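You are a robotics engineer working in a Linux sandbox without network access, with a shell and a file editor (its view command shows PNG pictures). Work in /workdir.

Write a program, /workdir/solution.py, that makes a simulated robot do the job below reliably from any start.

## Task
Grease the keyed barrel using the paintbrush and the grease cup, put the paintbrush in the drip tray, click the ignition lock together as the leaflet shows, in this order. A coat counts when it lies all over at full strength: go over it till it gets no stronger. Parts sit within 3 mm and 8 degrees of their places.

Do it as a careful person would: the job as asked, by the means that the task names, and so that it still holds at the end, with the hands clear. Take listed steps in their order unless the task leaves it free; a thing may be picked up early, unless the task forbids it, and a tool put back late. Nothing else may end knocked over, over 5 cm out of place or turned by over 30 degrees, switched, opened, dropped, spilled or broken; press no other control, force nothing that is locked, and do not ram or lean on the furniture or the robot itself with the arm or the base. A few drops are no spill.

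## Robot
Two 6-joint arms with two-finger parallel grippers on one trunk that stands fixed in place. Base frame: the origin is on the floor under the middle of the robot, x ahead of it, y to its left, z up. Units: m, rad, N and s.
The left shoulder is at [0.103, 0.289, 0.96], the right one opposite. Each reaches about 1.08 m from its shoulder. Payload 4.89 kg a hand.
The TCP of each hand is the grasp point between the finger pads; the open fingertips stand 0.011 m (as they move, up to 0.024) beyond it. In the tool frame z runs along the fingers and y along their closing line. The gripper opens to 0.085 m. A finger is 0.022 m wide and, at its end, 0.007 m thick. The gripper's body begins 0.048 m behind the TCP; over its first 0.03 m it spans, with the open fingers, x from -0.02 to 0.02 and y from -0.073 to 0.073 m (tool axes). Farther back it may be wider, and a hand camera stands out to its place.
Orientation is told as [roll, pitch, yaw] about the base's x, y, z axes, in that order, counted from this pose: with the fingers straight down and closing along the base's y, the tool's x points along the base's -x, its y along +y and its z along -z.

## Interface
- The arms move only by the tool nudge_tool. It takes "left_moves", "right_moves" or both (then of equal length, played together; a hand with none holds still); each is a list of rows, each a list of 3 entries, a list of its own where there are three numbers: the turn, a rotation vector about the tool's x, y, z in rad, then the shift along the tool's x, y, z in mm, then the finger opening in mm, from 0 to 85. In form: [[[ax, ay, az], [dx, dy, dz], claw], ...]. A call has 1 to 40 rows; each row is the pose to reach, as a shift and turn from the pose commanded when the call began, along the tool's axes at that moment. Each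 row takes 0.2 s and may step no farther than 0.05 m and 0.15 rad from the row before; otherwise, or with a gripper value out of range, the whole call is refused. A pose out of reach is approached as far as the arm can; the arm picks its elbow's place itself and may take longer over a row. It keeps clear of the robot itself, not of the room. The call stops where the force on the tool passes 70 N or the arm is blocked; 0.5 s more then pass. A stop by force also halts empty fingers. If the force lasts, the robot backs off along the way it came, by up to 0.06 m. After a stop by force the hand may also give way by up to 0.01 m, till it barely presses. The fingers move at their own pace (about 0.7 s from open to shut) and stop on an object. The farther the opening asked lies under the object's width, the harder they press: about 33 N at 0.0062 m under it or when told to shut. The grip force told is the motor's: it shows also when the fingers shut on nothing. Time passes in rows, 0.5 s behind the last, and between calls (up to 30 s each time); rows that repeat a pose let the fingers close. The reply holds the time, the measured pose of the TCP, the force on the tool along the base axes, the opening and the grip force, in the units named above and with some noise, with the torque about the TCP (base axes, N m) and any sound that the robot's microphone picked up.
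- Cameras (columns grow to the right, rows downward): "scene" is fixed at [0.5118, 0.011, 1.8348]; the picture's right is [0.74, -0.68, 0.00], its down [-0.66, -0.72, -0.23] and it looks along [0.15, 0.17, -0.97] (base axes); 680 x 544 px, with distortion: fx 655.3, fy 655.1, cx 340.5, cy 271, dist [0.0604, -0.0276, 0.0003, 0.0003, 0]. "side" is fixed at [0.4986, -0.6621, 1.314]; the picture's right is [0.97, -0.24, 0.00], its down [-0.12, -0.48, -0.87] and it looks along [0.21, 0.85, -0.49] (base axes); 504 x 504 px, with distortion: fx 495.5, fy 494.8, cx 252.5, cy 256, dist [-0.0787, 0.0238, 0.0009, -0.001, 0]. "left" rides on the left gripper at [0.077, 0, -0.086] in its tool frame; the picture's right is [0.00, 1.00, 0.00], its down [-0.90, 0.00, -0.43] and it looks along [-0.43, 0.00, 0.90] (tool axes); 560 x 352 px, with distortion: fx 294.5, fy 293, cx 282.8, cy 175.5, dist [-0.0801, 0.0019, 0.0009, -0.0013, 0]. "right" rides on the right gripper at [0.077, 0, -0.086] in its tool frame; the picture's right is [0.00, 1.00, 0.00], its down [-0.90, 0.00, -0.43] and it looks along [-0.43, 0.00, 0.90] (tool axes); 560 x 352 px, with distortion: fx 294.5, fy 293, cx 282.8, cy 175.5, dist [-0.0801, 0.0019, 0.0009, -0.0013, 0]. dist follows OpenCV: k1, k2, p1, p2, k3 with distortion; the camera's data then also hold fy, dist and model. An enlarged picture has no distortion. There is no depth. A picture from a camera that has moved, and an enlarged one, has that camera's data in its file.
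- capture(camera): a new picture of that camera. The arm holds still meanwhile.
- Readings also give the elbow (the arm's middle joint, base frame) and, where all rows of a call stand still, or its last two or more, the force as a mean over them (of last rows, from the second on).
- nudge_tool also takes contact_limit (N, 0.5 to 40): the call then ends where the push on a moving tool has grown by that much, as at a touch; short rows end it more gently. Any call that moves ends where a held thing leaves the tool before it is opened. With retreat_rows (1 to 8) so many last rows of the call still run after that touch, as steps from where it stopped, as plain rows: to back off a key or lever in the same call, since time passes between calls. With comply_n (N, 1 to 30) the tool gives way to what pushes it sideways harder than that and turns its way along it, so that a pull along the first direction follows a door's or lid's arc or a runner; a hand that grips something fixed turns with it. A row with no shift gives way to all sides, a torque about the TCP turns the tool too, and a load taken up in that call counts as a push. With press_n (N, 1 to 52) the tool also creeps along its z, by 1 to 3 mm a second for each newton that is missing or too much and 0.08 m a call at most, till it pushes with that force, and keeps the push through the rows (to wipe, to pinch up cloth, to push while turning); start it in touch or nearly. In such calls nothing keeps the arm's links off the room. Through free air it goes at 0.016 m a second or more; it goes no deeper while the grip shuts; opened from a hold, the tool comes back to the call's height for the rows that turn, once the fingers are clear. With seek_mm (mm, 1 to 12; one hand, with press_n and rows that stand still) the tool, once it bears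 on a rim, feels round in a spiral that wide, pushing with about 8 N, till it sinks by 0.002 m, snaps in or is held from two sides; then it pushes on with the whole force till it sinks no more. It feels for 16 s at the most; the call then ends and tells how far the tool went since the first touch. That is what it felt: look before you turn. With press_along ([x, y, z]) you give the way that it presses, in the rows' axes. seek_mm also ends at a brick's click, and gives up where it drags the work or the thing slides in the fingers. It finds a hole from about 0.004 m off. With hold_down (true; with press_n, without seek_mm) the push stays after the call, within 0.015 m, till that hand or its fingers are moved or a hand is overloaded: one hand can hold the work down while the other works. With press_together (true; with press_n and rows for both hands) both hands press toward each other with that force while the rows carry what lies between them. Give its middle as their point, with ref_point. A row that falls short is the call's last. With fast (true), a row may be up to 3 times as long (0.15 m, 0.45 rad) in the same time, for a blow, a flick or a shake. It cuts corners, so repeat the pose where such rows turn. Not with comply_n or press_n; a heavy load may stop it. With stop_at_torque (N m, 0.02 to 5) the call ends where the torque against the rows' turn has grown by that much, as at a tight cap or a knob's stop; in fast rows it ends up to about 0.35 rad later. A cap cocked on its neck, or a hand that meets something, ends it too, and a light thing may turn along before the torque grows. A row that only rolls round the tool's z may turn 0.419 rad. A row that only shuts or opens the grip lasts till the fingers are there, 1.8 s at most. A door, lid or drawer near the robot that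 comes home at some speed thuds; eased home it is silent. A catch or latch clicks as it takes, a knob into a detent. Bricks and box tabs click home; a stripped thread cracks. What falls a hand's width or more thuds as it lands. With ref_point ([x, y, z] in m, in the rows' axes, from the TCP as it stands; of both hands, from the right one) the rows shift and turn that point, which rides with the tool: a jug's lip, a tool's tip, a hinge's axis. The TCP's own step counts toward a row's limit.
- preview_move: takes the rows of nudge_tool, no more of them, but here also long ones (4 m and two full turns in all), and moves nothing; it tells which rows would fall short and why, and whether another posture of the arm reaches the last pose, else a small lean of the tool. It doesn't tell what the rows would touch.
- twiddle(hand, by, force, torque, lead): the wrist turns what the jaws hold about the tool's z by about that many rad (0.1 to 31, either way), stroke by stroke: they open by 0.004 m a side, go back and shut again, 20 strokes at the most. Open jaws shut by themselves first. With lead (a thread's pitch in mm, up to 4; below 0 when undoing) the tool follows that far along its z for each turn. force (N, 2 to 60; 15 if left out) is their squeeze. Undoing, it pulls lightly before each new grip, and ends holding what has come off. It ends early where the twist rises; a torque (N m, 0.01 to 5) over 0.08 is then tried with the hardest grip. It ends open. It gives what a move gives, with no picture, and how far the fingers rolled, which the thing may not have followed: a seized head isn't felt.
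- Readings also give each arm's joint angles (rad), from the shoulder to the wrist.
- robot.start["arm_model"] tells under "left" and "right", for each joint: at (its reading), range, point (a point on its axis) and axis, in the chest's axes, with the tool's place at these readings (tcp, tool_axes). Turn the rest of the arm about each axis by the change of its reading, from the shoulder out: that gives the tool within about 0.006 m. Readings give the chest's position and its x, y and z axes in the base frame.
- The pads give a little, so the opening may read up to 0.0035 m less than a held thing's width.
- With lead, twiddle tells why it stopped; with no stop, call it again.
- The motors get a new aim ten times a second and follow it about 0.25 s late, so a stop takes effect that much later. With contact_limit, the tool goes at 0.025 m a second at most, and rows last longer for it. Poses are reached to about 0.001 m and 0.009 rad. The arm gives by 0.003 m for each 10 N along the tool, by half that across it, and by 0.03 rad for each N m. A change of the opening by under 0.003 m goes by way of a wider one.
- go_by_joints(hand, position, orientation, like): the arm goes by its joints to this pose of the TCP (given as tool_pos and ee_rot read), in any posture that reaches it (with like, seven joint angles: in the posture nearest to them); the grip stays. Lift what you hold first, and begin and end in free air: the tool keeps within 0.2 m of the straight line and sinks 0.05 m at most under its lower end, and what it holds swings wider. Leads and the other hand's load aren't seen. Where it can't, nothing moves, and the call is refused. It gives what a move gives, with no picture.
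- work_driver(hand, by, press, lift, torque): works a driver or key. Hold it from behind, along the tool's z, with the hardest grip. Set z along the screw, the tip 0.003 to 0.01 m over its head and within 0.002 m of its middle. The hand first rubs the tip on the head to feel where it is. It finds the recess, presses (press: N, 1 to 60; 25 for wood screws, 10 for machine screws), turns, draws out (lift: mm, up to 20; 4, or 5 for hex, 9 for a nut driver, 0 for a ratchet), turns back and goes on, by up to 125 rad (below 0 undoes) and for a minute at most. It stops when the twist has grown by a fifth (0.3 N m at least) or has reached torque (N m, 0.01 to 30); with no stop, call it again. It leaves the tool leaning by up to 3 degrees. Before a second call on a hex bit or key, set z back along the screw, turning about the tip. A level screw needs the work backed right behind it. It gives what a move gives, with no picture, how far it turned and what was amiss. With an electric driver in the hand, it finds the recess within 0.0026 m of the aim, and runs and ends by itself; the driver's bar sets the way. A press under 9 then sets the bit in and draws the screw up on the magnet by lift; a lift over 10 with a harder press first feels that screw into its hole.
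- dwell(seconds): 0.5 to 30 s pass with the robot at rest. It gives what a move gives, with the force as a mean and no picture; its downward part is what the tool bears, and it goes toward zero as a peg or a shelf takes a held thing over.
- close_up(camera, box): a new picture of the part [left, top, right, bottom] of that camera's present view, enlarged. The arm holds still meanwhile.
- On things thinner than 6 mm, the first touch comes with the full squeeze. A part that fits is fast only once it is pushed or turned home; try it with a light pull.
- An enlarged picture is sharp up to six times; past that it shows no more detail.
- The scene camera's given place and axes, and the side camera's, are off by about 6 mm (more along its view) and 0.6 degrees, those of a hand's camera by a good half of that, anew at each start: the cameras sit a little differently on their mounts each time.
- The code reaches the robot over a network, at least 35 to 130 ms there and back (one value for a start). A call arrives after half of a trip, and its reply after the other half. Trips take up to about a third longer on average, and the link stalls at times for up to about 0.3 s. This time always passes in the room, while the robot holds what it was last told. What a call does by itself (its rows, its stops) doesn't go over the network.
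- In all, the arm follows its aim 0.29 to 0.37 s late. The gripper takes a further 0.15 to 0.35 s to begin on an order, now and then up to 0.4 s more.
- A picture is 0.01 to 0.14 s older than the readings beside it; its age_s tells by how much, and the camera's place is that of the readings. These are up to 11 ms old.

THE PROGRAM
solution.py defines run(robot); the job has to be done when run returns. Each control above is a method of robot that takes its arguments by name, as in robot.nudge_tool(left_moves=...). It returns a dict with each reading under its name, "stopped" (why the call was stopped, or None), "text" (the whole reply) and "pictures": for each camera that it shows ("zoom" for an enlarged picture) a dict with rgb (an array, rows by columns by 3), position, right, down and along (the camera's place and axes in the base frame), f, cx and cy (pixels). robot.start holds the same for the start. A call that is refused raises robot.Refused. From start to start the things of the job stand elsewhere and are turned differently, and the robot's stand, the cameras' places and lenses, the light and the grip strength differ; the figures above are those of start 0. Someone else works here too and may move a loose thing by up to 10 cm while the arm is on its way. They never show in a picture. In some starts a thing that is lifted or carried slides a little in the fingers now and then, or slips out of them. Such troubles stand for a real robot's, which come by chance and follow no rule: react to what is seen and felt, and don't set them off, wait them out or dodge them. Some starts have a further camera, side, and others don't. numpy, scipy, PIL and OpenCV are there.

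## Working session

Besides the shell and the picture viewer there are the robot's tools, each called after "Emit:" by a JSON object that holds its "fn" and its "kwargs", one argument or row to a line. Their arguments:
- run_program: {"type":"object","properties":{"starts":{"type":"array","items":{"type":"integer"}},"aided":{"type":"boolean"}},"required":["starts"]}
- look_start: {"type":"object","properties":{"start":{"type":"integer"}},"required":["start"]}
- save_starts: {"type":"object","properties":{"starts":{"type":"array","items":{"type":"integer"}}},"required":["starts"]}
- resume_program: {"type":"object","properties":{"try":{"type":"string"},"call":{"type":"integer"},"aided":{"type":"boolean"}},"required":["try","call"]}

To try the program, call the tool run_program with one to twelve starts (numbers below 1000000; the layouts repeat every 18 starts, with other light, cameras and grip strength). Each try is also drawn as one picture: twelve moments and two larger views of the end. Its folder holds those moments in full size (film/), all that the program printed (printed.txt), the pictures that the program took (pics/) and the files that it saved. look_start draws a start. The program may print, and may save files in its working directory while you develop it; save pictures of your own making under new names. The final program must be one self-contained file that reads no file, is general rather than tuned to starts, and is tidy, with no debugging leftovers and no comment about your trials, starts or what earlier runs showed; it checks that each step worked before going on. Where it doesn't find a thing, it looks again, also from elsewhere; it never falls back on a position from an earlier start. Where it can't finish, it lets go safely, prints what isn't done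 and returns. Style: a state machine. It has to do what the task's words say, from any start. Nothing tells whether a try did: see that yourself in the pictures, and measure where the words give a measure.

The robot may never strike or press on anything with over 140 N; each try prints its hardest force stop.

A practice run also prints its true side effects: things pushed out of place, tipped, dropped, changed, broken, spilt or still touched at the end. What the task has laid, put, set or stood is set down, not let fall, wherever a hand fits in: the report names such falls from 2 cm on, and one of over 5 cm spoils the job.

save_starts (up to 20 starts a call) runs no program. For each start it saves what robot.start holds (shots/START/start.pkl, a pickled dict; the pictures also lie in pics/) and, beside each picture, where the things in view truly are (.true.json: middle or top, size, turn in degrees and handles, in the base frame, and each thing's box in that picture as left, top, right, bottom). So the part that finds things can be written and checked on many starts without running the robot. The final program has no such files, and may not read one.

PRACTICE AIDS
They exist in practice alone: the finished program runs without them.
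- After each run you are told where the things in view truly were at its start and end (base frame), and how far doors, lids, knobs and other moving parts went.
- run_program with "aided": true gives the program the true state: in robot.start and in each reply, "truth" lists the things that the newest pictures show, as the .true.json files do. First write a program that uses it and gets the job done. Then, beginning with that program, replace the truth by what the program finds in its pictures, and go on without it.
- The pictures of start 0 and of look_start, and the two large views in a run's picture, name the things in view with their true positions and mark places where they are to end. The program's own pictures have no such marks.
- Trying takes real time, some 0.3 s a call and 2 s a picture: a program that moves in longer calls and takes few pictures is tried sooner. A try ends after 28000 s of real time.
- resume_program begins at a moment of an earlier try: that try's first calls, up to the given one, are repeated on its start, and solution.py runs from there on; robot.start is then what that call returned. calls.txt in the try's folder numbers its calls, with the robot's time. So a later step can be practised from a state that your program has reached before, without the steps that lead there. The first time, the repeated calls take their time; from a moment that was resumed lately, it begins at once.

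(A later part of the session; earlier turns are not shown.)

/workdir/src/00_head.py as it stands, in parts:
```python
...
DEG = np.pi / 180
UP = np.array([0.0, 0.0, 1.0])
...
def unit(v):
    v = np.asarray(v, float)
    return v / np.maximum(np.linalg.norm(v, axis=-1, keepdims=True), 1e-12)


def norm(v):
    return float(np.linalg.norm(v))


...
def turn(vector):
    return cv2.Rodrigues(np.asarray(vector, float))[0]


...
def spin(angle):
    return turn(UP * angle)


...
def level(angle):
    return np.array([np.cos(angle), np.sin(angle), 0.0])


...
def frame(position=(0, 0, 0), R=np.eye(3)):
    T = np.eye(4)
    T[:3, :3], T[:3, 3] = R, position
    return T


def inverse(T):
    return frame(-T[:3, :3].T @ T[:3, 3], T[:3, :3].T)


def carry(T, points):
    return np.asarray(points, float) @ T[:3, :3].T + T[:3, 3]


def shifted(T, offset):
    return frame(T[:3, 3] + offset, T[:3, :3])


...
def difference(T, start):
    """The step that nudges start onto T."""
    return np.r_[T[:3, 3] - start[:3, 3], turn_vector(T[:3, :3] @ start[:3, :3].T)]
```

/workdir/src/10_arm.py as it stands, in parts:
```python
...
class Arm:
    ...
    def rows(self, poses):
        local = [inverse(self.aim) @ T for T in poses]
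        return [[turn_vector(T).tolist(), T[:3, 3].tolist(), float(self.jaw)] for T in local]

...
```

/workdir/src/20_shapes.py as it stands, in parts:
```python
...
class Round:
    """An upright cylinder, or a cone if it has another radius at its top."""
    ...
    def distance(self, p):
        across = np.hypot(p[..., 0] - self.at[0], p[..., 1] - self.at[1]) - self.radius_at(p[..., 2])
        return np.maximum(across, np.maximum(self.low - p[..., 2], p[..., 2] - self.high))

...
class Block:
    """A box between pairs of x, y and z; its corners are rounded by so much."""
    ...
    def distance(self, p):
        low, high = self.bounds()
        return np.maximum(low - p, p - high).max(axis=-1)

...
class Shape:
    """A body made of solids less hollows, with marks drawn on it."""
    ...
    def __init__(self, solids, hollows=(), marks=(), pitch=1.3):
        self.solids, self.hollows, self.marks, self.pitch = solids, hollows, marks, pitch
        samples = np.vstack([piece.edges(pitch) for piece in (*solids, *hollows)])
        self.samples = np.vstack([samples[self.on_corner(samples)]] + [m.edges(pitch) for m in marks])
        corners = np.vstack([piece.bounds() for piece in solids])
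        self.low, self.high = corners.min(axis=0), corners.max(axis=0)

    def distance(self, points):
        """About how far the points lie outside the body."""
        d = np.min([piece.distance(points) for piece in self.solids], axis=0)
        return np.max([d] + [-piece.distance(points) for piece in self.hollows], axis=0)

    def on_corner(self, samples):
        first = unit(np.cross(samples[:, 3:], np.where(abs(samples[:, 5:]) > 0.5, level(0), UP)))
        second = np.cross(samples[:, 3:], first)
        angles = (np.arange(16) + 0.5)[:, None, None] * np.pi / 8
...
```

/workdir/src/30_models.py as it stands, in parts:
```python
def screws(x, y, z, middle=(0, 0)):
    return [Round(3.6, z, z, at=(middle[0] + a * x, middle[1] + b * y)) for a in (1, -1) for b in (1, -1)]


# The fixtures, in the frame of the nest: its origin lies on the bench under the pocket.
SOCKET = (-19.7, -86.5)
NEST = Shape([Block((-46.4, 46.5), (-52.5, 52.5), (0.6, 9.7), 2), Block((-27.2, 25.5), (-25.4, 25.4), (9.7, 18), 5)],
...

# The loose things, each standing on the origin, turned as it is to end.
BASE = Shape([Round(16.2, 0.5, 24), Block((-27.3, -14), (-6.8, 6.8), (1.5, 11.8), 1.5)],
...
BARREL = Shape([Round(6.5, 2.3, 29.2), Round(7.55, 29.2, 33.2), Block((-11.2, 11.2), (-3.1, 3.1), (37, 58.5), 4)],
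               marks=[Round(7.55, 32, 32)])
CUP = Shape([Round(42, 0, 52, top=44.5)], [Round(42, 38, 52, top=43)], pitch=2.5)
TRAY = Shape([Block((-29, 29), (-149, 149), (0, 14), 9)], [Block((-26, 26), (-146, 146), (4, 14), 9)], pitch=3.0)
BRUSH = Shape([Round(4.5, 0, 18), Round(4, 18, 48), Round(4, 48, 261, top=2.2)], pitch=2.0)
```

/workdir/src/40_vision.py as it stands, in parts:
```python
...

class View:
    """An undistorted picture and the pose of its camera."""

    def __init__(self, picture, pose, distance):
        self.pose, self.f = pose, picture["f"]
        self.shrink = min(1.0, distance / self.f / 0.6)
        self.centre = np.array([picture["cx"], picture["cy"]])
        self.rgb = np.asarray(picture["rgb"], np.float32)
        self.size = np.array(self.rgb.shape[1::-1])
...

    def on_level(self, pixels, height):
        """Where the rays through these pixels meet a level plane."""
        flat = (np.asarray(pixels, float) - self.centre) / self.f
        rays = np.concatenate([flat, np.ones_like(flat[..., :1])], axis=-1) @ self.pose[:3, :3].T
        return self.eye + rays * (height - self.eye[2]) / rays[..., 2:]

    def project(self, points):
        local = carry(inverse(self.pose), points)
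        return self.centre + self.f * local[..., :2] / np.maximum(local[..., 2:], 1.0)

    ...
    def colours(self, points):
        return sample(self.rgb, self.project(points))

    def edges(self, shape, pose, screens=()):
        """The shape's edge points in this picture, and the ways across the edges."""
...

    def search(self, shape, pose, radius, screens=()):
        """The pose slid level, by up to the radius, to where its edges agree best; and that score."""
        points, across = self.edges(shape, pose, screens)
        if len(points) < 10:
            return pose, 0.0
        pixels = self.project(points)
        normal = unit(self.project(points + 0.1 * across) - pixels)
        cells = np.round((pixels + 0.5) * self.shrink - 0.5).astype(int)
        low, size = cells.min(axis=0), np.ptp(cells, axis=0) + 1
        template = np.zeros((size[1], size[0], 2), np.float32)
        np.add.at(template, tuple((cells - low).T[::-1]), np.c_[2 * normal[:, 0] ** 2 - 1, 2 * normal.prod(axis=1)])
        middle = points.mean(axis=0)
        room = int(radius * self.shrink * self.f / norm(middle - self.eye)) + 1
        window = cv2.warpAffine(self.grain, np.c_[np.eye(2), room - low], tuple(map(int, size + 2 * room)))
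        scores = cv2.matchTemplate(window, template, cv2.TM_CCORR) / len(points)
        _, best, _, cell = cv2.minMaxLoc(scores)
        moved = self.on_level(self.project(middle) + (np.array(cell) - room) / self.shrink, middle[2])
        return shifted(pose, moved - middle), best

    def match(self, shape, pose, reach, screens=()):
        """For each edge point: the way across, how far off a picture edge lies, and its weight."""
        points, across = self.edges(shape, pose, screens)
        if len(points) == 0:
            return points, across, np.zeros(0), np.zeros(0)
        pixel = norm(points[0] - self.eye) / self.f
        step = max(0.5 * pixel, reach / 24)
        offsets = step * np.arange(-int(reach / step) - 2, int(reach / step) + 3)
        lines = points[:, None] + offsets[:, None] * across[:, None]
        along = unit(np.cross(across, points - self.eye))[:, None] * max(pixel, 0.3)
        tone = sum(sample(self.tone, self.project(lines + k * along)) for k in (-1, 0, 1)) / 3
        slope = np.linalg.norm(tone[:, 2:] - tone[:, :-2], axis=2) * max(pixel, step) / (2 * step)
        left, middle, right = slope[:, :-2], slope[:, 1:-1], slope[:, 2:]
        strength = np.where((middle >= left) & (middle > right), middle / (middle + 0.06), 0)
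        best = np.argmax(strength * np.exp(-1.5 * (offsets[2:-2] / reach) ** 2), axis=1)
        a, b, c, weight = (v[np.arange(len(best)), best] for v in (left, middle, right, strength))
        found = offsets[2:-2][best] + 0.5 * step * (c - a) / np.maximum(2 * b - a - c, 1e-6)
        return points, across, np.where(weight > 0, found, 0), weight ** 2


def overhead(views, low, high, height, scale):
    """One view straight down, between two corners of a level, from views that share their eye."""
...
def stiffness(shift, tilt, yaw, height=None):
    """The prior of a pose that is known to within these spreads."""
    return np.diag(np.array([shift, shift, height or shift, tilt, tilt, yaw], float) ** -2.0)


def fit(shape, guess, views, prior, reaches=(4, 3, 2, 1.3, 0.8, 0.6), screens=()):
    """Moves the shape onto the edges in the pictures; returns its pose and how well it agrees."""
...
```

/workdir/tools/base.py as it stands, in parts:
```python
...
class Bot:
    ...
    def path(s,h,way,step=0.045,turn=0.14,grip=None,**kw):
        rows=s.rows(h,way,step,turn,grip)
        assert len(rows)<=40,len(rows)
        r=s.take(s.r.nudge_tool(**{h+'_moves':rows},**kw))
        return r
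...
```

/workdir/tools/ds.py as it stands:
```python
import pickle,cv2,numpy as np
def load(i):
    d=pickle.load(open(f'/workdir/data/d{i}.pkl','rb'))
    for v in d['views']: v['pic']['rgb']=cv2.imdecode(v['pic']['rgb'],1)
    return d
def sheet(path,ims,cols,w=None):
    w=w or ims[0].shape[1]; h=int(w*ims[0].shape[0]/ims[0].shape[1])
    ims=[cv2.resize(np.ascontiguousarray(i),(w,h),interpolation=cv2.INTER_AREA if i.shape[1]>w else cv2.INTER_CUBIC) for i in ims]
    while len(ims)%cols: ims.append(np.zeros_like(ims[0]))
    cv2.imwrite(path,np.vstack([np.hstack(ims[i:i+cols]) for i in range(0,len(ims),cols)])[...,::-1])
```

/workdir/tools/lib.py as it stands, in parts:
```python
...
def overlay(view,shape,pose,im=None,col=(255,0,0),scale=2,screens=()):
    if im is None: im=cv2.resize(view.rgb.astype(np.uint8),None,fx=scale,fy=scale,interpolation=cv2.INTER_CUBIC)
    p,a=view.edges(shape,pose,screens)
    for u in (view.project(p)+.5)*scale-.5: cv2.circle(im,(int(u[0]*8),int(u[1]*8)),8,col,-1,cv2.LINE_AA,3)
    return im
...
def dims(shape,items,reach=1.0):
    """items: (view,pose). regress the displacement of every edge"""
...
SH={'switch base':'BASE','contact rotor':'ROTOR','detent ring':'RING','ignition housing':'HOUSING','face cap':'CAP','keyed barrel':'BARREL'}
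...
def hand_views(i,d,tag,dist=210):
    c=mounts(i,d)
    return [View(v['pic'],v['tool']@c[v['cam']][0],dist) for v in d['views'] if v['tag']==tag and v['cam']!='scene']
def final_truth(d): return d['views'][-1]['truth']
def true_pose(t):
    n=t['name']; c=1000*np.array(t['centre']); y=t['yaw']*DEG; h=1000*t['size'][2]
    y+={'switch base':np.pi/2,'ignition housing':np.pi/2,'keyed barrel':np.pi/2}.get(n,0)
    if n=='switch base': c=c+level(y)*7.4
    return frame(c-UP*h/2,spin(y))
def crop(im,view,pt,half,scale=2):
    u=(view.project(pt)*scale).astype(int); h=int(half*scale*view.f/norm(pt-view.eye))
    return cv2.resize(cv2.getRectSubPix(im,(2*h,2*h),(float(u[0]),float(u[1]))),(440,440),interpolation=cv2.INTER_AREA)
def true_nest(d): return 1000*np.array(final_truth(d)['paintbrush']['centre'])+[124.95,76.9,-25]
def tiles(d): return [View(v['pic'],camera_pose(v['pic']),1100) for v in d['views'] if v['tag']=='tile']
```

View /workdir/tmp/a.png

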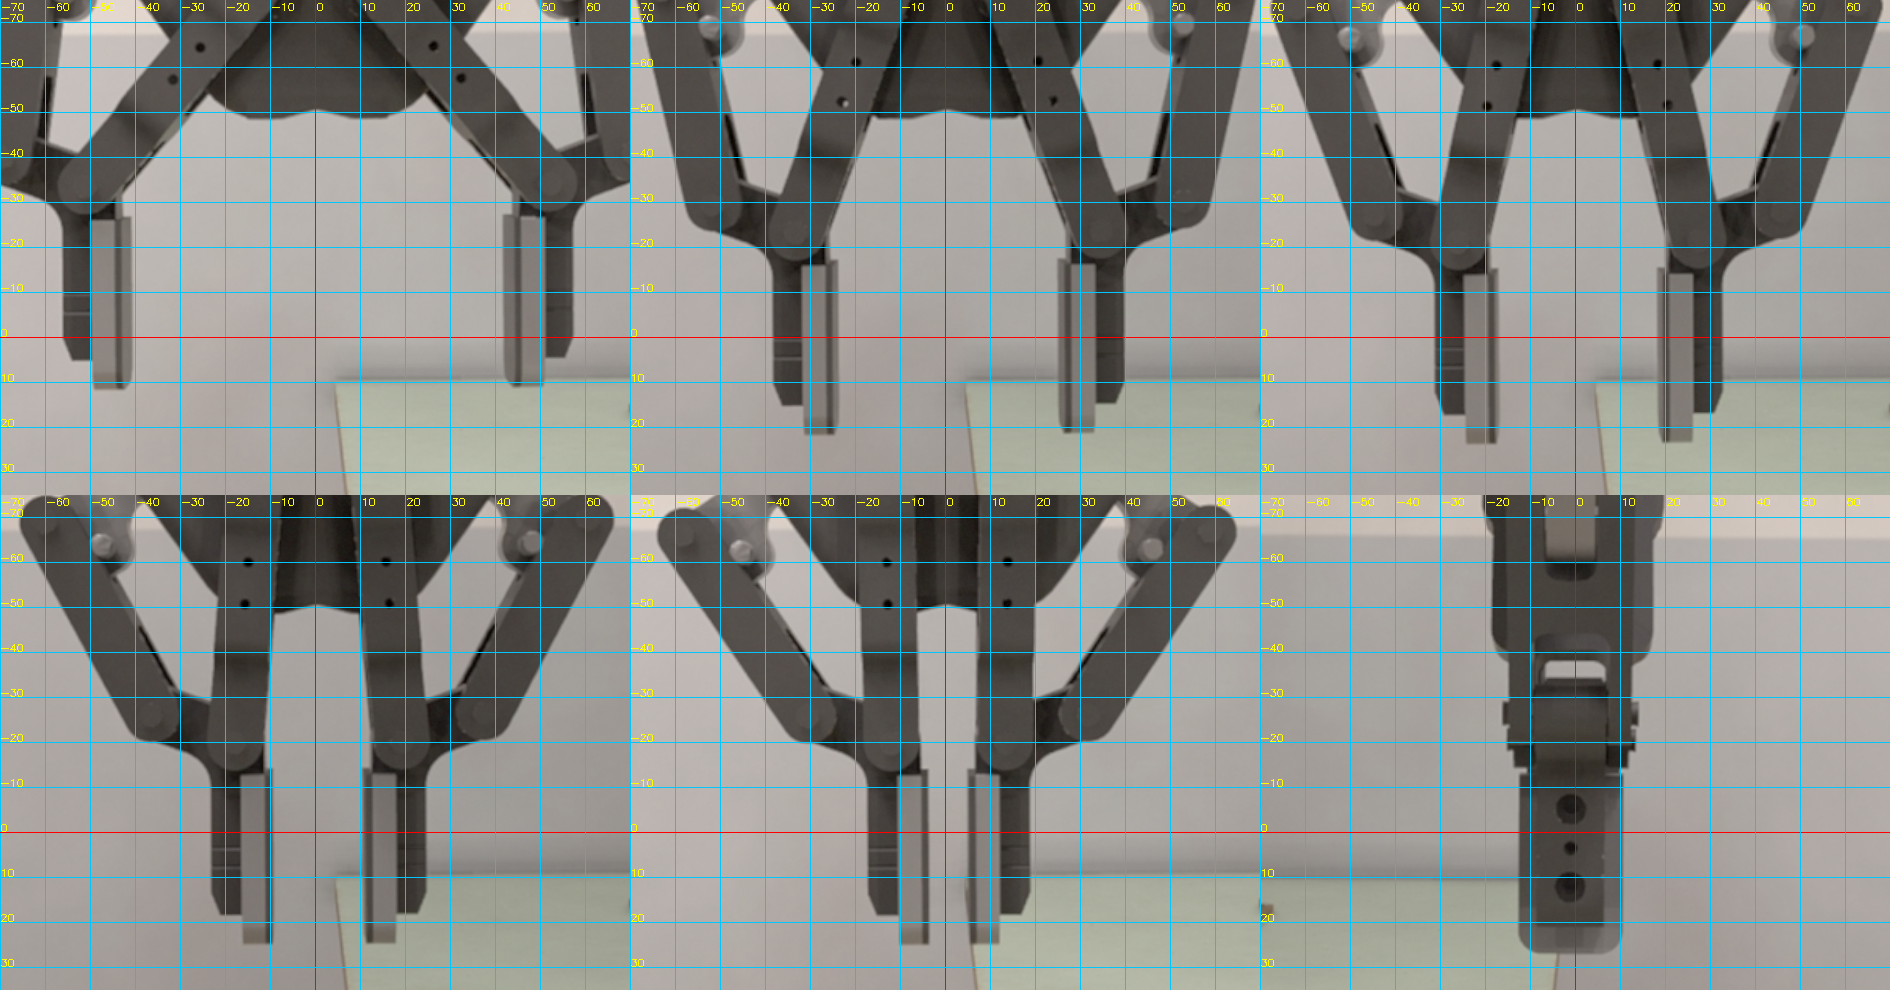

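View /workdir/tmp/b.png

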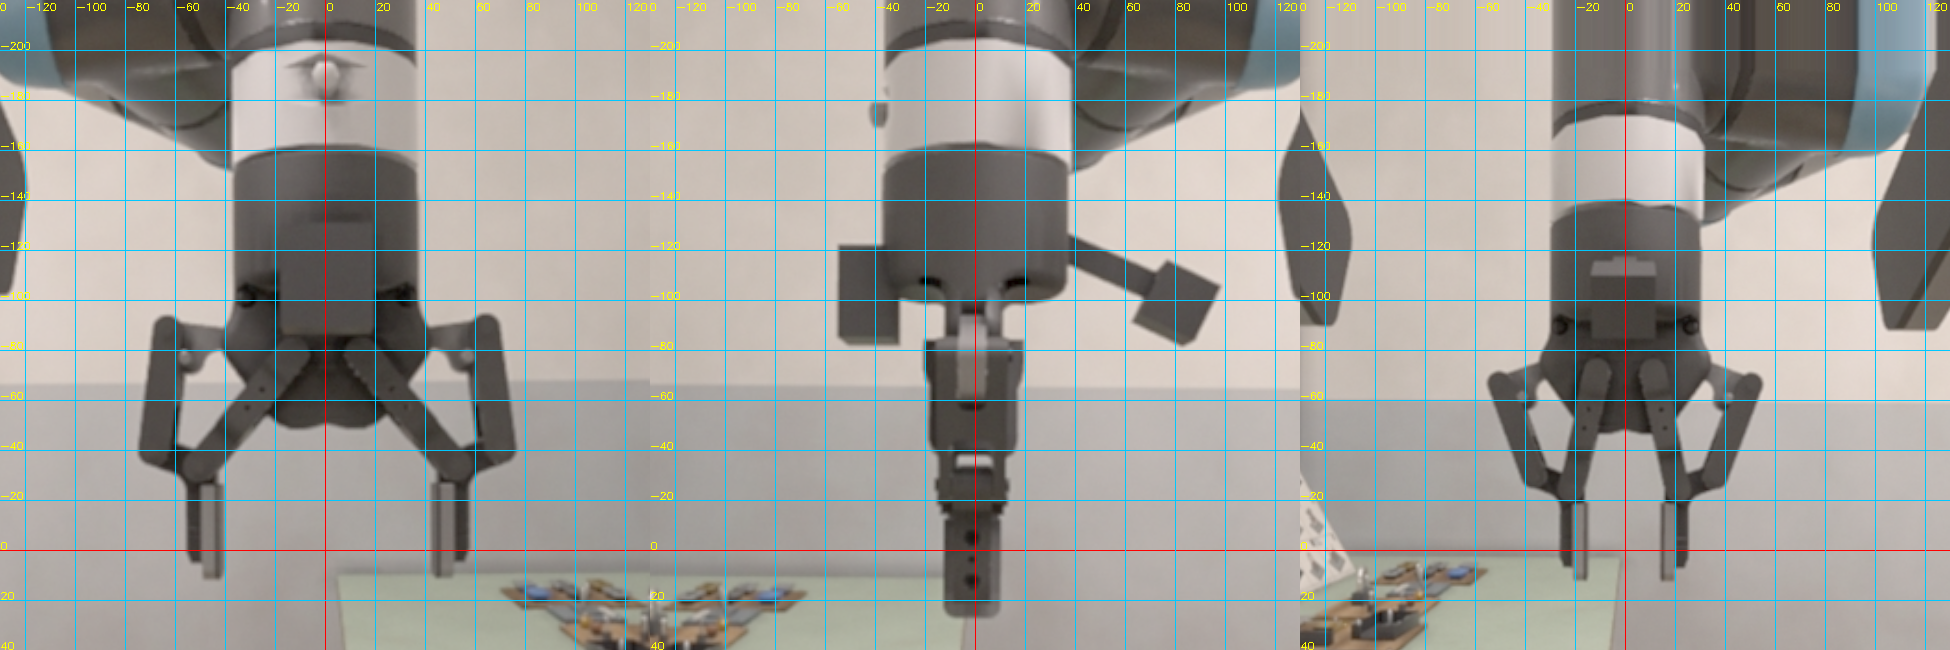

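```bash
cd /workdir
python3 - <<'E'
s=open('/workdir/src/30_models.py').read()
a=s.index('SOCKET = '); b=s.index('# The loose things')
s=s[:a]+'''SOCKET_AT = (-20.0, -88.7)
NEST = Shape([Block((-46.4, 46.5), (-52.5, 52.5), (0.6, 9.7), 2), Block((-27.2, 25.5), (-25.4, 25.4), (9.7, 18), 5)],
             [Round(16.9, 9.7, 18), Block((-27.2, 0), (-8, 8), (9.7, 18))],
             [Block((31, 40.3), (-31.5, 31.5), (10.3, 10.3))] + screws(39.5, 46, 10.4), pitch=2.0)
SOCKET = Shape([Block((-48, 8), (-116.2, -61.0), (0, 8), 2), Round(10.6, 8, 21, at=SOCKET_AT)],
               [Round(6.9, 8, 21, at=SOCKET_AT)], screws(21.5, 21.5, 8.3, SOCKET_AT))
BOARDS = Shape([Block((-80, 68.5), (71, 237), (0, 8), 2), Block((50, 300), (268, 430), (0, 8), 2),
                Block((-144.5, -105), (-150, 18), (0, 8), 2),
                Block((-137, -113), (-8.5, 0.5), (8, 28), 2), Block((-137, -113), (-134, -125), (8, 28), 2)],
               marks=screws(67.5, 77, 8.3, (-6, 154)) + screws(13.5, 77.5, 8.3, (-125, -66)), pitch=2.5)
FIXTURES = (NEST, SOCKET, BOARDS)
STATION = Shape(*([piece for shape in FIXTURES for piece in getattr(shape, kind)]
                  for kind in ("solids", "hollows", "marks")), pitch=3.0)

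'''+s[b:]
s=s.replace("BRUSH = Shape([Round(4.5, 0, 18), Round(4, 18, 48), Round(4, 48, 261, top=2.2)], pitch=2.0)","BRUSH = Shape([Round(4.2, 0, 18), Round(4, 18, 48), Round(4.4, 48, 261, top=2.4)], pitch=2.0)")
open('/workdir/src/30_models.py','w').write(s)
E
cat > tmp/t8.py <<'E'
import sys; sys.path.insert(0,'/workdir/tools')
from lib import *
import pickle
M=[];ims=[];it=[]
for i in range(18):
    d=load(i); n=frame(true_nest(d)); vs=tiles(d)
    o=overhead(vs,n[:2,3]+[-260,-300],n[:2,3]+[240,400],750,1.5)
    p,s=o.search(STATION,n,40); p,q=fit(STATION,p,[o],stiffness(5,.0003,.03,8),(5,4,3,2,1.5,1.5))
    print(i,s,q,difference(p,n)*[1,1,1,57,57,57])
    it.append((o,p))
    M.append((o,p,n))
    if i in(0,6): ims.append(overlay(o,STATION,p,scale=1.5))
dims(STATION,it,2.5)
sheet('tmp/a.png',ims,2,1000)
E
python3 tmp/t8.py | cut -c1-110 | grep -v '^[HM][0-4]\|^S[0-3]'
```

```text
0 0.6145000457763672 0.5360405247312641 [-5.54 -0.51 -2.59  0.   -0.   -0.26]
1 0.6114614009857178 0.5134583511690405 [-8.17  8.17  0.48  0.   -0.    0.07]
2 0.5272842645645142 0.5168568128392939 [-6.4   6.18  2.33  0.   -0.   -0.6 ]
3 0.6107047200202942 0.5583884447903276 [-4.5  -3.49  2.18  0.   -0.   -0.44]
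4 0.5926462411880493 0.5336740709046646 [-8.86 -0.82  4.85  0.   -0.   -0.31]
5 0.6095768809318542 0.5036602770030513 [-19.02  -8.77   2.13  -0.     0.     0.12]
6 0.6112282872200012 0.508814712083985 [24.18  0.44  9.35  0.   -0.   -0.06]
7 0.6228572726249695 0.5395961481704696 [-1.7   8.37  3.91  0.   -0.    0.24]
8 0.42717158794403076 0.4889858053270779 [ 0.46  7.05  7.77  0.   -0.   -0.48]
9 0.5404588580131531 0.5190513362997462 [-10.62   9.34  12.02   0.    -0.    -0.4 ]
10 0.559045135974884 0.4934476125977447 [ 1.23  4.04  5.72  0.   -0.    0.22]
11 0.6211543679237366 0.5324780344211373 [-2.12  3.54 -5.38  0.   -0.    0.04]
12 0.5957472324371338 0.5617766171716548 [-9.62  6.42  9.11  0.   -0.   -0.31]
13 0.6207873225212097 0.5098317908936215 [-2.63 -3.06 -0.82  0.   -0.    0.08]
14 0.6242698431015015 0.5301626383781183 [ 3.73 -5.03  7.02  0.   -0.   -0.07]
15 0.6447330713272095 0.5306369749736274 [-0.73 10.05  5.76  0.   -0.    0.01]
16 0.5992135405540466 0.5709407134212665 [  3.04 -15.61   7.09   0.    -0.    -0.2 ]
17 0.5790001749992371 0.5173609241425822 [12.17 20.57  1.24 -0.   -0.   -0.04]
S4 x=-80.0 z=0.0                     n=   972 w=0.65 dx dz=[-0.36  0.94] inl=0.84
S4 y=71.0 z=0.0                      n=   768 w=0.65 dy dz=[-1.41  3.86] inl=0.60
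S4 x=-80.0 z=8.0                     n=   972 w=0.70 dx dz=[ 0.26 -2.05] inl=0.79
S4 y=71.0 z=8.0                      n=   864 w=0.55 dy dz=[-1.81 -0.37] inl=0.50
S4 y=237.0 z=8.0                     n=   864 w=0.41 dy dz=[-0.49  1.74] inl=0.35
S4 x=68.5 z=8.0                      n=   990 w=0.59 dx dz=[-0.59  0.48] inl=0.42
S5 x=50.0 z=0.0                      n=   775 w=0.57 dx dz=[0.32 0.79] inl=0.64
S5 y=268.0 z=0.0                     n=  1141 w=0.30 dy dz=[ 0.71 -1.25] inl=0.27
S5 x=50.0 z=8.0                      n=   752 w=0.69 dx dz=[0.15 0.18] inl=0.74
S5 y=268.0 z=8.0                     n=  1118 w=0.58 dy dz=[ 0.42 -0.89] inl=0.71
S6 x=-144.5 z=0.0                    n=   990 w=0.60 dx dz=[-0.01  0.36] inl=0.69
S6 y=-150.0 z=0.0                    n=    60 w=0.41 dy dz=[-0.1   0.04] inl=0.55
S6 x=-144.5 z=8.0                    n=   990 w=0.60 dx dz=[ 0.23 -0.87] inl=0.44
S6 y=-150.0 z=8.0                    n=   216 w=0.41 dy dz=[-0.29  0.23] inl=0.40
S6 y=18.0 z=0.0                      n=    72 w=0.48 dy dz=[0.02 0.31] inl=0.10
S6 y=18.0 z=8.0                      n=   216 w=0.41 dy dz=[0.24 0.61] inl=0.35
S6 x=-105.0 z=8.0                    n=   990 w=0.63 dx dz=[-0.11 -0.09] inl=0.56
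S7 x=-137.0 z=8.0                    n=    72 w=0.67 dx dz=[1.48 0.05] inl=0.65
S7 y=-8.5 z=8.0                      n=    91 w=0.34 dy dz=[0.97 0.1 ] inl=0.42
S7 x=-137.0 z=28.0                   n=    72 w=0.49 dx dz=[-0.34  0.16] inl=0.22
S7 y=-8.5 z=28.0                     n=   126 w=0.34 dy dz=[ 0.73 -0.18] inl=0.27
S7 y=0.5 z=8.0                       n=    42 w=0.46 dy dz=[-0.01  0.04] inl=0.38
S7 y=0.5 z=28.0                      n=   126 w=0.37 dy dz=[-0.34 -0.02] inl=0.25
S7 x=-113.0 z=28.0                   n=    72 w=0.57 dx dz=[-0.28  0.07] inl=0.24
S8 x=-137.0 z=8.0                    n=    72 w=0.67 dx dz=[1.48 0.05] inl=0.65
S8 y=-134.0 z=8.0                    n=    35 w=0.25 dy dz=[1.38 0.06] inl=0.36
S8 x=-137.0 z=28.0                   n=    72 w=0.49 dx dz=[-0.34  0.16] inl=0.22
S8 y=-134.0 z=28.0                   n=   126 w=0.29 dy dz=[ 1.68 -0.11] inl=0.15
S8 y=-125.0 z=8.0                    n=    98 w=0.38 dy dz=[ 0.43 -0.12] inl=0.20
S8 y=-125.0 z=28.0                   n=   126 w=0.37 dy dz=[0.68 0.11] inl=0.42
S8 x=-113.0 z=28.0                   n=    72 w=0.57 dx dz=[-0.28  0.07] inl=0.24
M5 r3.6 z8.3 at(1.5, -67.2)          n=   144 w=0.54 dr dz=[-0.08 -1.28] inl=0.29
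M6 r3.6 z8.3 at(1.5, -110.2)         n=   144 w=0.50 dr dz=[ 0.18 -0.64] inl=0.26
M7 r3.6 z8.3 at(-41.5, -67.2)        n=   144 w=0.58 dr dz=[-0.24  1.62] inl=0.51
M8 r3.6 z8.3 at(-41.5, -110.2)       n=   144 w=0.56 dr dz=[-0.46  0.82] inl=0.32
M9 r3.6 z8.3 at(61.5, 231)           n=   144 w=0.53 dr dz=[-0.17  0.02] inl=0.44
```

```bash
cd /workdir; sed -i 's/Block((-80, 68.5), (71, 237)/Block((-80, 68), (70, 237)/' src/30_models.py
cat > tmp/t9.py <<'E'
import sys; sys.path.insert(0,'/workdir/tools')
from lib import *
out=[];rows={k:[] for k in SH}
for i in range(18):
    d=load(i); n=frame(true_nest(d)); vs=tiles(d)
    o=overhead(vs,n[:2,3]+[-260,-300],n[:2,3]+[240,400],750,1.5)
    p,s=o.search(STATION,n,40); p,q=fit(STATION,p,[o],stiffness(5,.0003,.03,8),(5,4,3,2,1.5,1.5))
    for v in vs: v.pose=n@inverse(p)@v.pose
    o=overhead(vs,n[:2,3]+[-260,-300],n[:2,3]+[260,420],750,1.5)
    tr=d['views'][6]['truth']
    out.append((dict(rgb=o.rgb.astype(np.uint8),f=o.f,cx=o.centre[0],cy=o.centre[1]),o.pose,n,tr))
    print(i,np.median(o.rgb.reshape(-1,3),axis=0),[ (k[-5:],t['tilt']) for k,t in tr.items() if k in SH and t['tilt']>1])
    for k in SH:
        u=o.project(1000*np.array(tr[k]['centre'])); rows[k].append(cv2.resize(cv2.getRectSubPix(o.rgb.astype(np.uint8),(100,100),tuple(map(float,u))),(110,110),interpolation=cv2.INTER_CUBIC))
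pickle.dump(out,open('data/mosaics.pkl','wb'))
sheet('tmp/a.png',sum(rows.values(),[]),18)
E
python3 tmp/t9.py
```

```text
0 [120.43 131.95 118.53] []
1 [131.68 138.5  127.02] []
2 [129.14 138.71 129.53] [(' ring', 29), ('e cap', 28)]
3 [100.51 104.94  89.91] [('rotor', 90), ('e cap', 26)]
4 [111.38 122.23 109.33] []
5 [129.69 126.76 104.58] [('arrel', 96), ('rotor', 90)]
6 [104.75 116.12 108.34] [('rotor', 89)]
7 [134.57 135.56 121.43] []
8 [128.75 142.48 128.02] [(' base', 2), (' ring', 29), ('e cap', 6)]
9 [133.97 144.9  131.59] [('rotor', 90), ('e cap', 17)]
10 [112.73 124.57 114.47] [('e cap', 27)]
11 [119.02 130.44 116.18] [('arrel', 88), ('e cap', 16)]
12 [125.3  126.63 108.75] [(' ring', 5)]
13 [118.69 118.85 103.74] [('using', 17)]
14 [123.47 132.79 118.78] [(' ring', 18)]
15 [142.07 154.83 149.77] []
16 [126.9  128.44 111.83] []
17 [112.49 125.63 111.17] []
```

View /workdir/tmp/a.png

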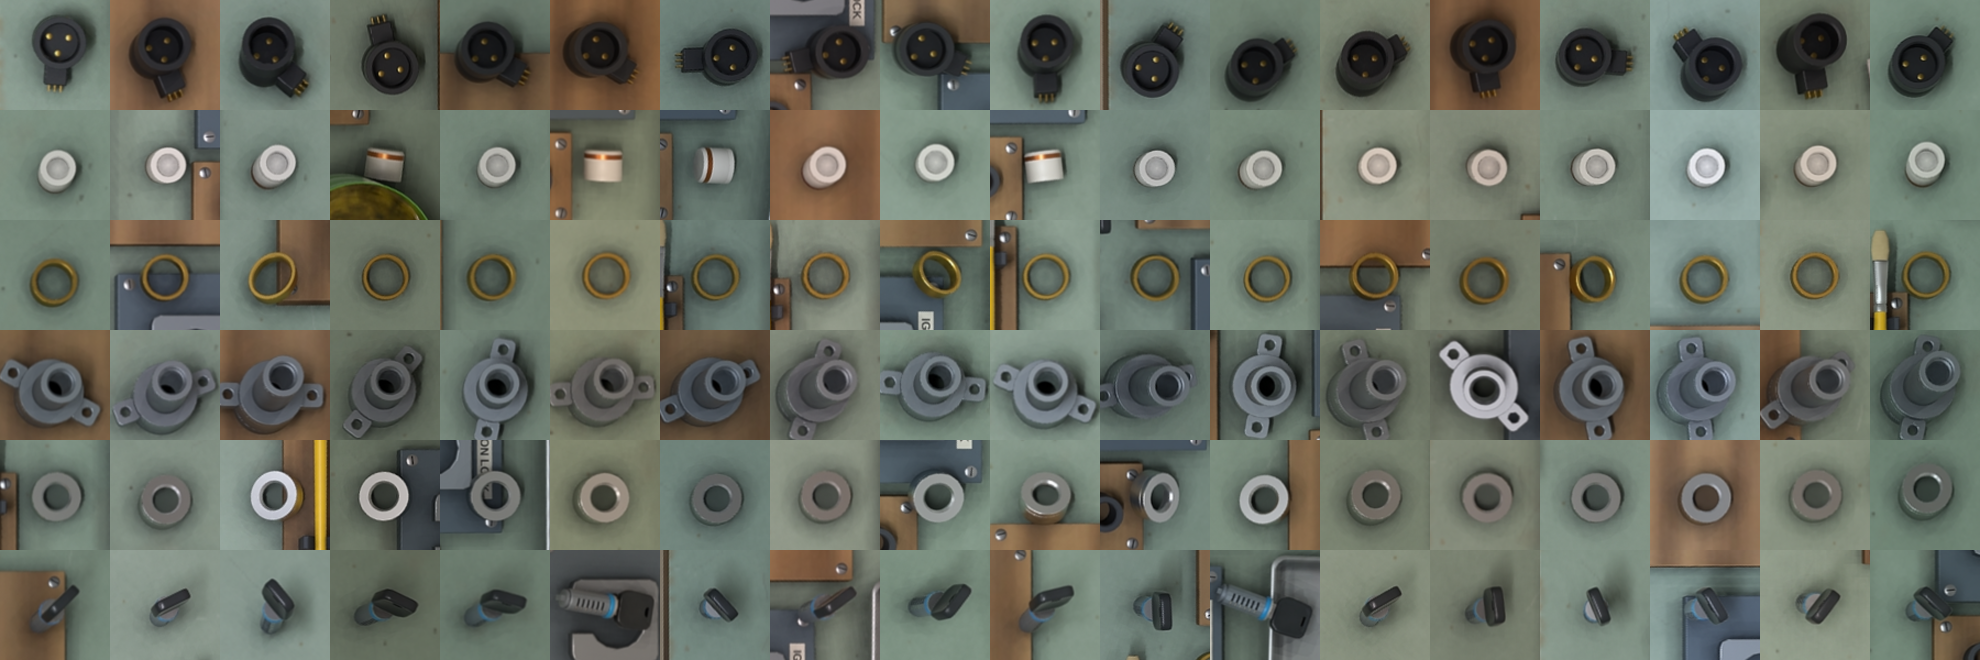

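```bash
cd /workdir; python3 - <<'E'
s=open('src/20_shapes.py').read()
s=s.replace('''        self.low, self.high = corners.min(axis=0), corners.max(axis=0)
''','''        self.low, self.high = corners.min(axis=0), corners.max(axis=0)
        self.middle, self.radius = (self.low + self.high) / 2, norm(self.high - self.low) / 2

    @cached_property
    def body(self):
        """Points spread through the inside."""
        axes = (np.arange(a + 0.4, b, 1.5 * self.pitch) for a, b in zip(self.low, self.high))
        grid = np.stack(np.meshgrid(*axes), axis=-1).reshape(-1, 3)
        return grid[self.distance(grid) < 0]
''')
open('src/20_shapes.py','w').write(s)
E
cat > tmp/t10.py <<'E'
import sys; sys.path.insert(0,'/workdir/tools')
from lib import *
M=pickle.load(open('data/mosaics.pkl','rb'))
def tint(rgb):
    l=np.log(rgb+8); return np.stack([l.mean(-1),l[...,0]-l[...,1],l[...,2]-l[...,1]],-1)
A={}
for pic,pose,n,tr in M:
    v=View(pic,pose,1100)
    g=np.stack(np.meshgrid(np.arange(-200,-90,5),np.arange(40,400,5),[0]),-1).reshape(-1,3)
    b=np.median(tint(v.colours(carry(n,g))),axis=0)
    def add(k,P): A.setdefault(k,[]).append(tint(v.colours(P))-b)
    for k,s in SH.items():
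        if tr[k]['tilt']<1: add(k,carry(true_pose(tr[k]),globals()[s].body))
    add('cup',1000*np.array(tr['grease cup']['centre'])-UP*26+CUP.body)
    t=tr['drip tray']; add('tray',carry(frame(np.r_[1000*np.array(t.get('centre') or t['top'])[:2],740],spin((t['yaw']+90)*DEG)),TRAY.body))
    add('brush',carry(frame(1000*np.array(tr['paintbrush']['centre'])+[0,130.5,0],turn([np.pi/2,0,0])),BRUSH.body))
    gr=lambda x,y,z: carry(n,np.stack(np.meshgrid(np.arange(*x,3),np.arange(*y,3),[z]),-1).reshape(-1,3))
    add('wood',gr((-70,60),(80,220),8)); add('plate',gr((-30,30),(30,50),10)); add('bench',gr((-200,-90),(40,400),0))
for k,a in A.items():
    c=np.vstack(a); q=np.percentile(c,[16,50,84],axis=0); print(f'{k:18s} n={len(a[0])} med',q[1],'sd',(q[2]-q[0])/2,' per-start sd',np.std([np.median(x,0) for x in a],0))
E
python3 tmp/t10.py
```

```text
switch base        n=2308 med [-1.08  0.1   0.13] sd [0.32 0.03 0.06]  per-start sd [0.12 0.01 0.01]
contact rotor      n=876 med [0.23 0.13 0.06] sd [0.16 0.01 0.01]  per-start sd [0.03 0.   0.  ]
detent ring        n=216 med [-0.41  0.26 -0.46] sd [0.19 0.13 0.25]  per-start sd [0.08 0.08 0.15]
ignition housing   n=2275 med [-0.36  0.06  0.13] sd [0.27 0.02 0.03]  per-start sd [0.13 0.01 0.01]
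face cap           n=528 med [-0.19  0.12  0.06] sd [0.17 0.04 0.03]  per-start sd [0.1  0.01 0.01]
keyed barrel       n=942 med [-0.71  0.05  0.1 ] sd [0.34 0.05 0.05]  per-start sd [0.08 0.02 0.01]
cup                n=4614 med [-0.79  0.25 -0.69] sd [0.21 0.09 0.3 ]  per-start sd [0.09 0.01 0.15]
tray               n=1144 med [-0.06  0.09  0.1 ] sd [0.23 0.02 0.02]  per-start sd [0.02 0.   0.01]
brush              n=365 med [-0.09  0.31 -0.97] sd [0.15 0.06 0.52]  per-start sd [0.03 0.01 0.1 ]
wood               n=2068 med [-0.33  0.35 -0.2 ] sd [0.11 0.01 0.02]  per-start sd [0.02 0.01 0.01]
plate              n=140 med [-0.43 -0.02  0.19] sd [0.06 0.01 0.01]  per-start sd [0.03 0.   0.  ]
bench              n=4440 med [-0. -0. -0.] sd [0.03 0.01 0.01]  per-start sd [0. 0. 0.]
```

```bash
cd /workdir; python3 - <<'E'
s=open('src/40_vision.py').read()
a=s.index('class View:'); b=s.index('    def on_level')
s=s[:a]+'''def tint(rgb):
    """Brightness, redness and blueness on a log scale."""
    tone = np.log(rgb + 8)
    return np.stack([tone.mean(axis=-1), tone[..., 0] - tone[..., 1], tone[..., 2] - tone[..., 1]], axis=-1)


class View:
    """An undistorted picture and the pose of its camera."""

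    def __init__(self, picture, pose, distance):
        self.pose, self.f, self.distance = pose, picture["f"], distance
        self.centre = np.array([picture["cx"], picture["cy"]])
        self.rgb = np.asarray(picture["rgb"], np.float32)
        self.size = np.array(self.rgb.shape[1::-1])
        self.tone = cv2.GaussianBlur(np.log(self.rgb + 25), (0, 0), 0.9)
        self.grains = {}

    @property
    def eye(self):
        return self.pose[:3, 3]

    def grain(self, shrink):
        """The direction of the edges, as a vector at twice its angle that saturates with contrast."""
        if shrink not in self.grains:
            tone = cv2.resize(self.tone, None, fx=shrink, fy=shrink, interpolation=cv2.INTER_AREA)
            gx, gy = (cv2.Sobel(tone, -1, dx, 1 - dx, scale=1 / 8) for dx in (1, 0))
            xx, yy, xy = (np.sum(a * b, axis=2) for a, b in ((gx, gx), (gy, gy), (gx, gy)))
            grain = np.dstack([xx - yy, 2 * xy]) / (xx + yy + 0.04 ** 2)[..., None]
            self.grains[shrink] = cv2.GaussianBlur(grain, (0, 0), 0.8)
        return self.grains[shrink]

'''+s[b:]
a=s.index('    def search('); b=s.index('    def match(')
s=s[:a]+'''    def search(self, shape, pose, radius, screens=(), likeness=None):
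        """The pose slid level, by up to the radius, to where it suits the picture best; and its score.

        The score tells how well the edges agree and, given a map of it, how like the colour is.
        """
        points, across = self.edges(shape, pose, screens)
        if len(points) < 10:
            return pose, 0.0
        shrink = min(1.0, 2 * self.distance / self.f / shape.pitch)
        pixels, middle = self.project(points), carry(pose, shape.middle)
        room = int(radius * shrink * self.f / norm(middle - self.eye))

        def overlap(image, places, values):
            cells = np.round((places + 0.5) * shrink - 0.5).astype(int)
            low, size = cells.min(axis=0), np.ptp(cells, axis=0) + 1
            template = np.zeros((size[1], size[0], *image.shape[2:]), np.float32)
            np.add.at(template, tuple((cells - low).T[::-1]), values)
            window = cv2.warpAffine(image, np.c_[np.eye(2), room - low], tuple(map(int, size + 2 * room)))
            return cv2.matchTemplate(window, template, cv2.TM_CCORR) / len(places)

        normal = unit(self.project(points + 0.1 * across) - pixels)
        scores = overlap(self.grain(shrink), pixels, np.c_[2 * normal[:, 0] ** 2 - 1, 2 * normal.prod(axis=1)])
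        if likeness is not None:
            small = cv2.resize(likeness, None, fx=shrink, fy=shrink, interpolation=cv2.INTER_AREA)
            scores *= overlap(small, self.project(carry(pose, shape.body)), 1.0)
        _, best, _, cell = cv2.minMaxLoc(scores)
        moved = self.on_level(self.project(middle) + (np.array(cell) - room) / shrink, middle[2])
        return shifted(pose, moved - middle), best

'''+s[b:]
open('src/40_vision.py','w').write(s)
E
cat > tmp/t11.py <<'E'
import sys; sys.path.insert(0,'/workdir/tools')
from lib import *
M=pickle.load(open('data/mosaics.pkl','rb'))
COL={'switch base':((-1.15,.1,.13),(.5,.09,.12),360),'contact rotor':((.2,.13,.06),(.4,.06,.06),0),'detent ring':((-.3,.3,-.65),(.5,.17,.45),0),
'ignition housing':((-.3,.06,.12),(.9,.05,.06),180),'face cap':((-.1,.12,.06),(.8,.06,.06),0),'keyed barrel':((-.75,.06,.1),(.6,.08,.1),180)}
def attitudes(period,tilts):
    for tilt in tilts:
        heads=np.arange(0,360,20/max(np.sin(tilt*DEG),1e-3))
        yaws=np.arange(0,period,20 if len(heads)==1 else 45) if period else [0]
        for h in heads:
            for y in yaws: yield turn(level(h*DEG)*tilt*DEG)@spin((y+h)*DEG)
for i,(pic,pose,n,tr) in enumerate(M):
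    v=View(pic,pose,1100)
    g=np.stack(np.meshgrid(np.arange(-200,-90,5),np.arange(40,400,5),[0]),-1).reshape(-1,3)
    b=np.median(tint(v.colours(carry(n,g))),axis=0); T=tint(cv2.GaussianBlur(v.rgb,(0,0),1))-b
    line=f'{i:2d} '
    for k,s in SH.items():
        t0=time.time(); shape=globals()[s]; m,sd,period=COL[k]
        like=(1/(1+np.sum(((T-m)/sd)**2,-1)**2)).astype(np.float32)
        F=[]
        for R in attitudes(period,(0,90) if k in('contact rotor','keyed barrel') else (0,)):
            for cx in(-140,-10,120):
                for cy in(-190,-60,70,200,330):
                    P=frame(carry(n,[cx,cy,4-(shape.body@R.T)[:,2].min()])-np.r_[(R@shape.middle)[:2],0],R)
                    F.append(v.search(shape,P,70,likeness=like))
        F.sort(key=lambda f:-f[1]); C=[]
        for p,sc in F:
            if all(norm(carry(p,shape.middle)-carry(q,shape.middle))>20 for q,_ in C): C.append((p,sc))
            if len(C)>5: break
        c=1000*np.array(tr[k]['centre']); ok=[norm((carry(p,shape.middle)-c)[:2])<12 for p,_ in C]
        good=max([sc for (p,sc),o in zip(C,ok) if o]+[0]); bad=[(sc,carry(p,shape.middle)-n[:3,3]) for (p,sc),o in zip(C,ok) if not o][0]
        line+=f"| {s[:4]} {good:.2f}/{bad[0]:.2f}{'!' if good<bad[0]*1.15 else ' '}({bad[1][0]:4.0f},{bad[1][1]:4.0f})"+(f' {time.time()-t0:.1f}s' if i==0 else '')
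    print(line,flush=True)
E
time python3 tmp/t11.py
```

```text
 0 | BASE 0.41/0.13 (   5, 142) 4.6s| ROTO 0.72/0.25 (  34, -18) 3.6s| RING 0.56/0.31 (  99, 329) 0.2s| HOUS 0.50/0.13 ( 100,-217) 4.0s| CAP 0.71/0.22 (-119, 264) 0.3s| BARR 0.36/0.35!( -84,   2) 18.3s
 1 | BASE 0.40/0.08 ( -25, -94)| ROTO 0.63/0.26 ( 178, 138)| RING 0.65/0.30 ( 100, 329)| HOUS 0.37/0.15 (  83,-212)| CAP 0.51/0.20 ( -65, -65)| BARR 0.41/0.35 (  70,-225)
 2 | BASE 0.40/0.15 (  17, 196)| ROTO 0.63/0.21 (  34, -21)| RING 0.47/0.28 ( 101, 333)| HOUS 0.35/0.13 ( 113,-183)| CAP 0.37/0.22 ( 106, 153)| BARR 0.29/0.33!( 117,-198)
 3 | BASE 0.51/0.09 (-151, 229)| ROTO 0.31/0.16 (  34, -20)| RING 0.74/0.30 ( 101, 330)| HOUS 0.51/0.15 (  97,  37)| CAP 0.27/0.13 (  87,  43)| BARR 0.37/0.37!(  84,  51)
 4 | BASE 0.44/0.09 ( -25, -81)| ROTO 0.71/0.22 (  35,   4)| RING 0.64/0.32 ( 101, 331)| HOUS 0.42/0.15 (  97,  37)| CAP 0.70/0.20 (-121, 205)| BARR 0.35/0.37!(  83,  50)
 5 | BASE 0.43/0.17 (   7,   3)| ROTO 0.43/0.38!( 174, 231)| RING 0.69/0.30 ( 101, 329)| HOUS 0.36/0.16 (   7,   6)| CAP 0.54/0.11 (  85,  45)| BARR 0.28/0.37!( -15,  21)
 6 | BASE 0.56/0.12 (  27, 145)| ROTO 0.31/0.14 (  35,   5)| RING 0.68/0.30 ( 101, 331)| HOUS 0.36/0.14 (  76,-211)| CAP 0.57/0.15 (  26, 146)| BARR 0.33/0.28 (  17, 140)
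 7 | BASE 0.48/0.11 ( 123, 141)| ROTO 0.69/0.23 ( 180, 226)| RING 0.68/0.29 ( 101, 331)| HOUS 0.40/0.13 ( 102,-207)| CAP 0.58/0.16 (  30, 188)| BARR 0.23/0.31!(  89,-220)
 8 | BASE 0.48/0.09 ( -20, -81)| ROTO 0.68/0.30 ( 174, 181)| RING 0.39/0.32 ( 105, 335)| HOUS 0.45/0.17 ( 101,  51)| CAP 0.64/0.18 (-163, 180)| BARR 0.31/0.40!(  95,  69)
 9 | BASE 0.45/0.08 ( -25, -94)| ROTO 0.40/0.24 (  35, -12)| RING 0.70/0.29 ( 101, 332)| HOUS 0.41/0.14 (  98,-216)| CAP 0.37/0.16 ( 177,-155)| BARR 0.34/0.36!(  90,-230)
10 | BASE 0.49/0.09 ( 138, 154)| ROTO 0.68/0.22 (  14, -77)| RING 0.67/0.30 ( 101, 331)| HOUS 0.36/0.15 (  95,  29)| CAP 0.31/0.20 (-130, 205)| BARR 0.38/0.27 (  84,  45)
11 | BASE 0.41/0.17 (  83,  24)| ROTO 0.66/0.22 (  34, -17)| RING 0.70/0.32 (  99, 328)| HOUS 0.48/0.12 ( 103,  35)| CAP 0.48/0.23 ( 133, 135)| BARR 0.25/0.33!(  85,  47)
12 | BASE 0.40/0.09 ( -25, -95)| ROTO 0.65/0.24 ( 178, 123)| RING 0.63/0.29 ( 100, 331)| HOUS 0.36/0.15 (  96,-218)| CAP 0.53/0.17 (-189, -63)| BARR 0.43/0.33 (  84,-232)
13 | BASE 0.43/0.09 ( -23, -81)| ROTO 0.64/0.21 (-185, -49)| RING 0.62/0.30 ( 101, 329)| HOUS 0.20/0.16 ( 124,  82)| CAP 0.67/0.20 (-168,  49)| BARR 0.39/0.39!( 117,  99)
14 | BASE 0.53/0.12 (  14, 145)| ROTO 0.70/0.39 ( 184,  21)| RING 0.44/0.33 ( 100, 329)| HOUS 0.47/0.14 ( 100,  39)| CAP 0.72/0.22 ( 129, 132)| BARR 0.31/0.38!(  96,  55)
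15 | BASE 0.42/0.10 ( -25, -82)| ROTO 0.63/0.17 (  35, -17)| RING 0.64/0.31 ( 101, 331)| HOUS 0.31/0.17 ( 132,  72)| CAP 0.61/0.17 (-141, 148)| BARR 0.28/0.40!( 118,  84)
16 | BASE 0.42/0.13 (  81, 114)| ROTO 0.69/0.22 ( 180, 178)| RING 0.69/0.29 ( 101, 331)| HOUS 0.30/0.15 ( 111,-223)| CAP 0.58/0.21 (-131, 135)| BARR 0.34/0.33!( 102,-236)
17 | BASE 0.52/0.09 ( 116, 204)| ROTO 0.67/0.33 ( 184,-142)| RING 0.69/0.26 ( 104, 337)| HOUS 0.32/0.17 (  98,-217)| CAP 0.50/0.22 (-133, 214)| BARR 0.34/0.39!(  87,-232)
real	9m0.591s
user	9m11.703s
sys	0m2.783s
```

```bash
cd /workdir; cat > tmp/t12.py <<'E'
import sys; sys.path.insert(0,'/workdir/tools')
from lib import *
ims=[]
for i in (1,3,5,11):
    d=load(i); t=final_truth(d)['keyed barrel']; vs=hand_views(i,d,'keyed barrel'); c=1000*np.array(t['centre'])
    if t['tilt']<5: G=[true_pose(t)]
    else: G=[frame(c-R[:,2]*29.5,R) for h in range(-60,60,5) for R in [spin(h*DEG)@turn([0,t['tilt']*DEG,0])@spin(np.pi/2)]]
    g=max(G,key=lambda g:sum(v.search(BARREL,g,3)[1] for v in vs))
    p,q=fit(BARREL,g,vs,stiffness(3,.1 if t['tilt']>5 else .003,.1),(2,1.5,1,.8,.6,.6)); print(q,[v.search(BARREL,p,0)[1] for v in vs])
    for v in vs:
        v.rgb=255*(v.rgb/255)**.6; ims.append(crop(overlay(v,BARREL,p),v,c,34))
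sheet('tmp/a.png',ims,4,480)
E
python3 tmp/t12.py
```

```text
0.5137388700626864 [0.646361768245697, 0.6601754426956177]
0.42597730417329877 [0.6135910153388977, 0.647212564945221]
0.5503865096335654 [0.529083788394928, 0.6246901750564575]
0.5516633177279003 [0.5642414689064026, 0.5761614441871643]
```

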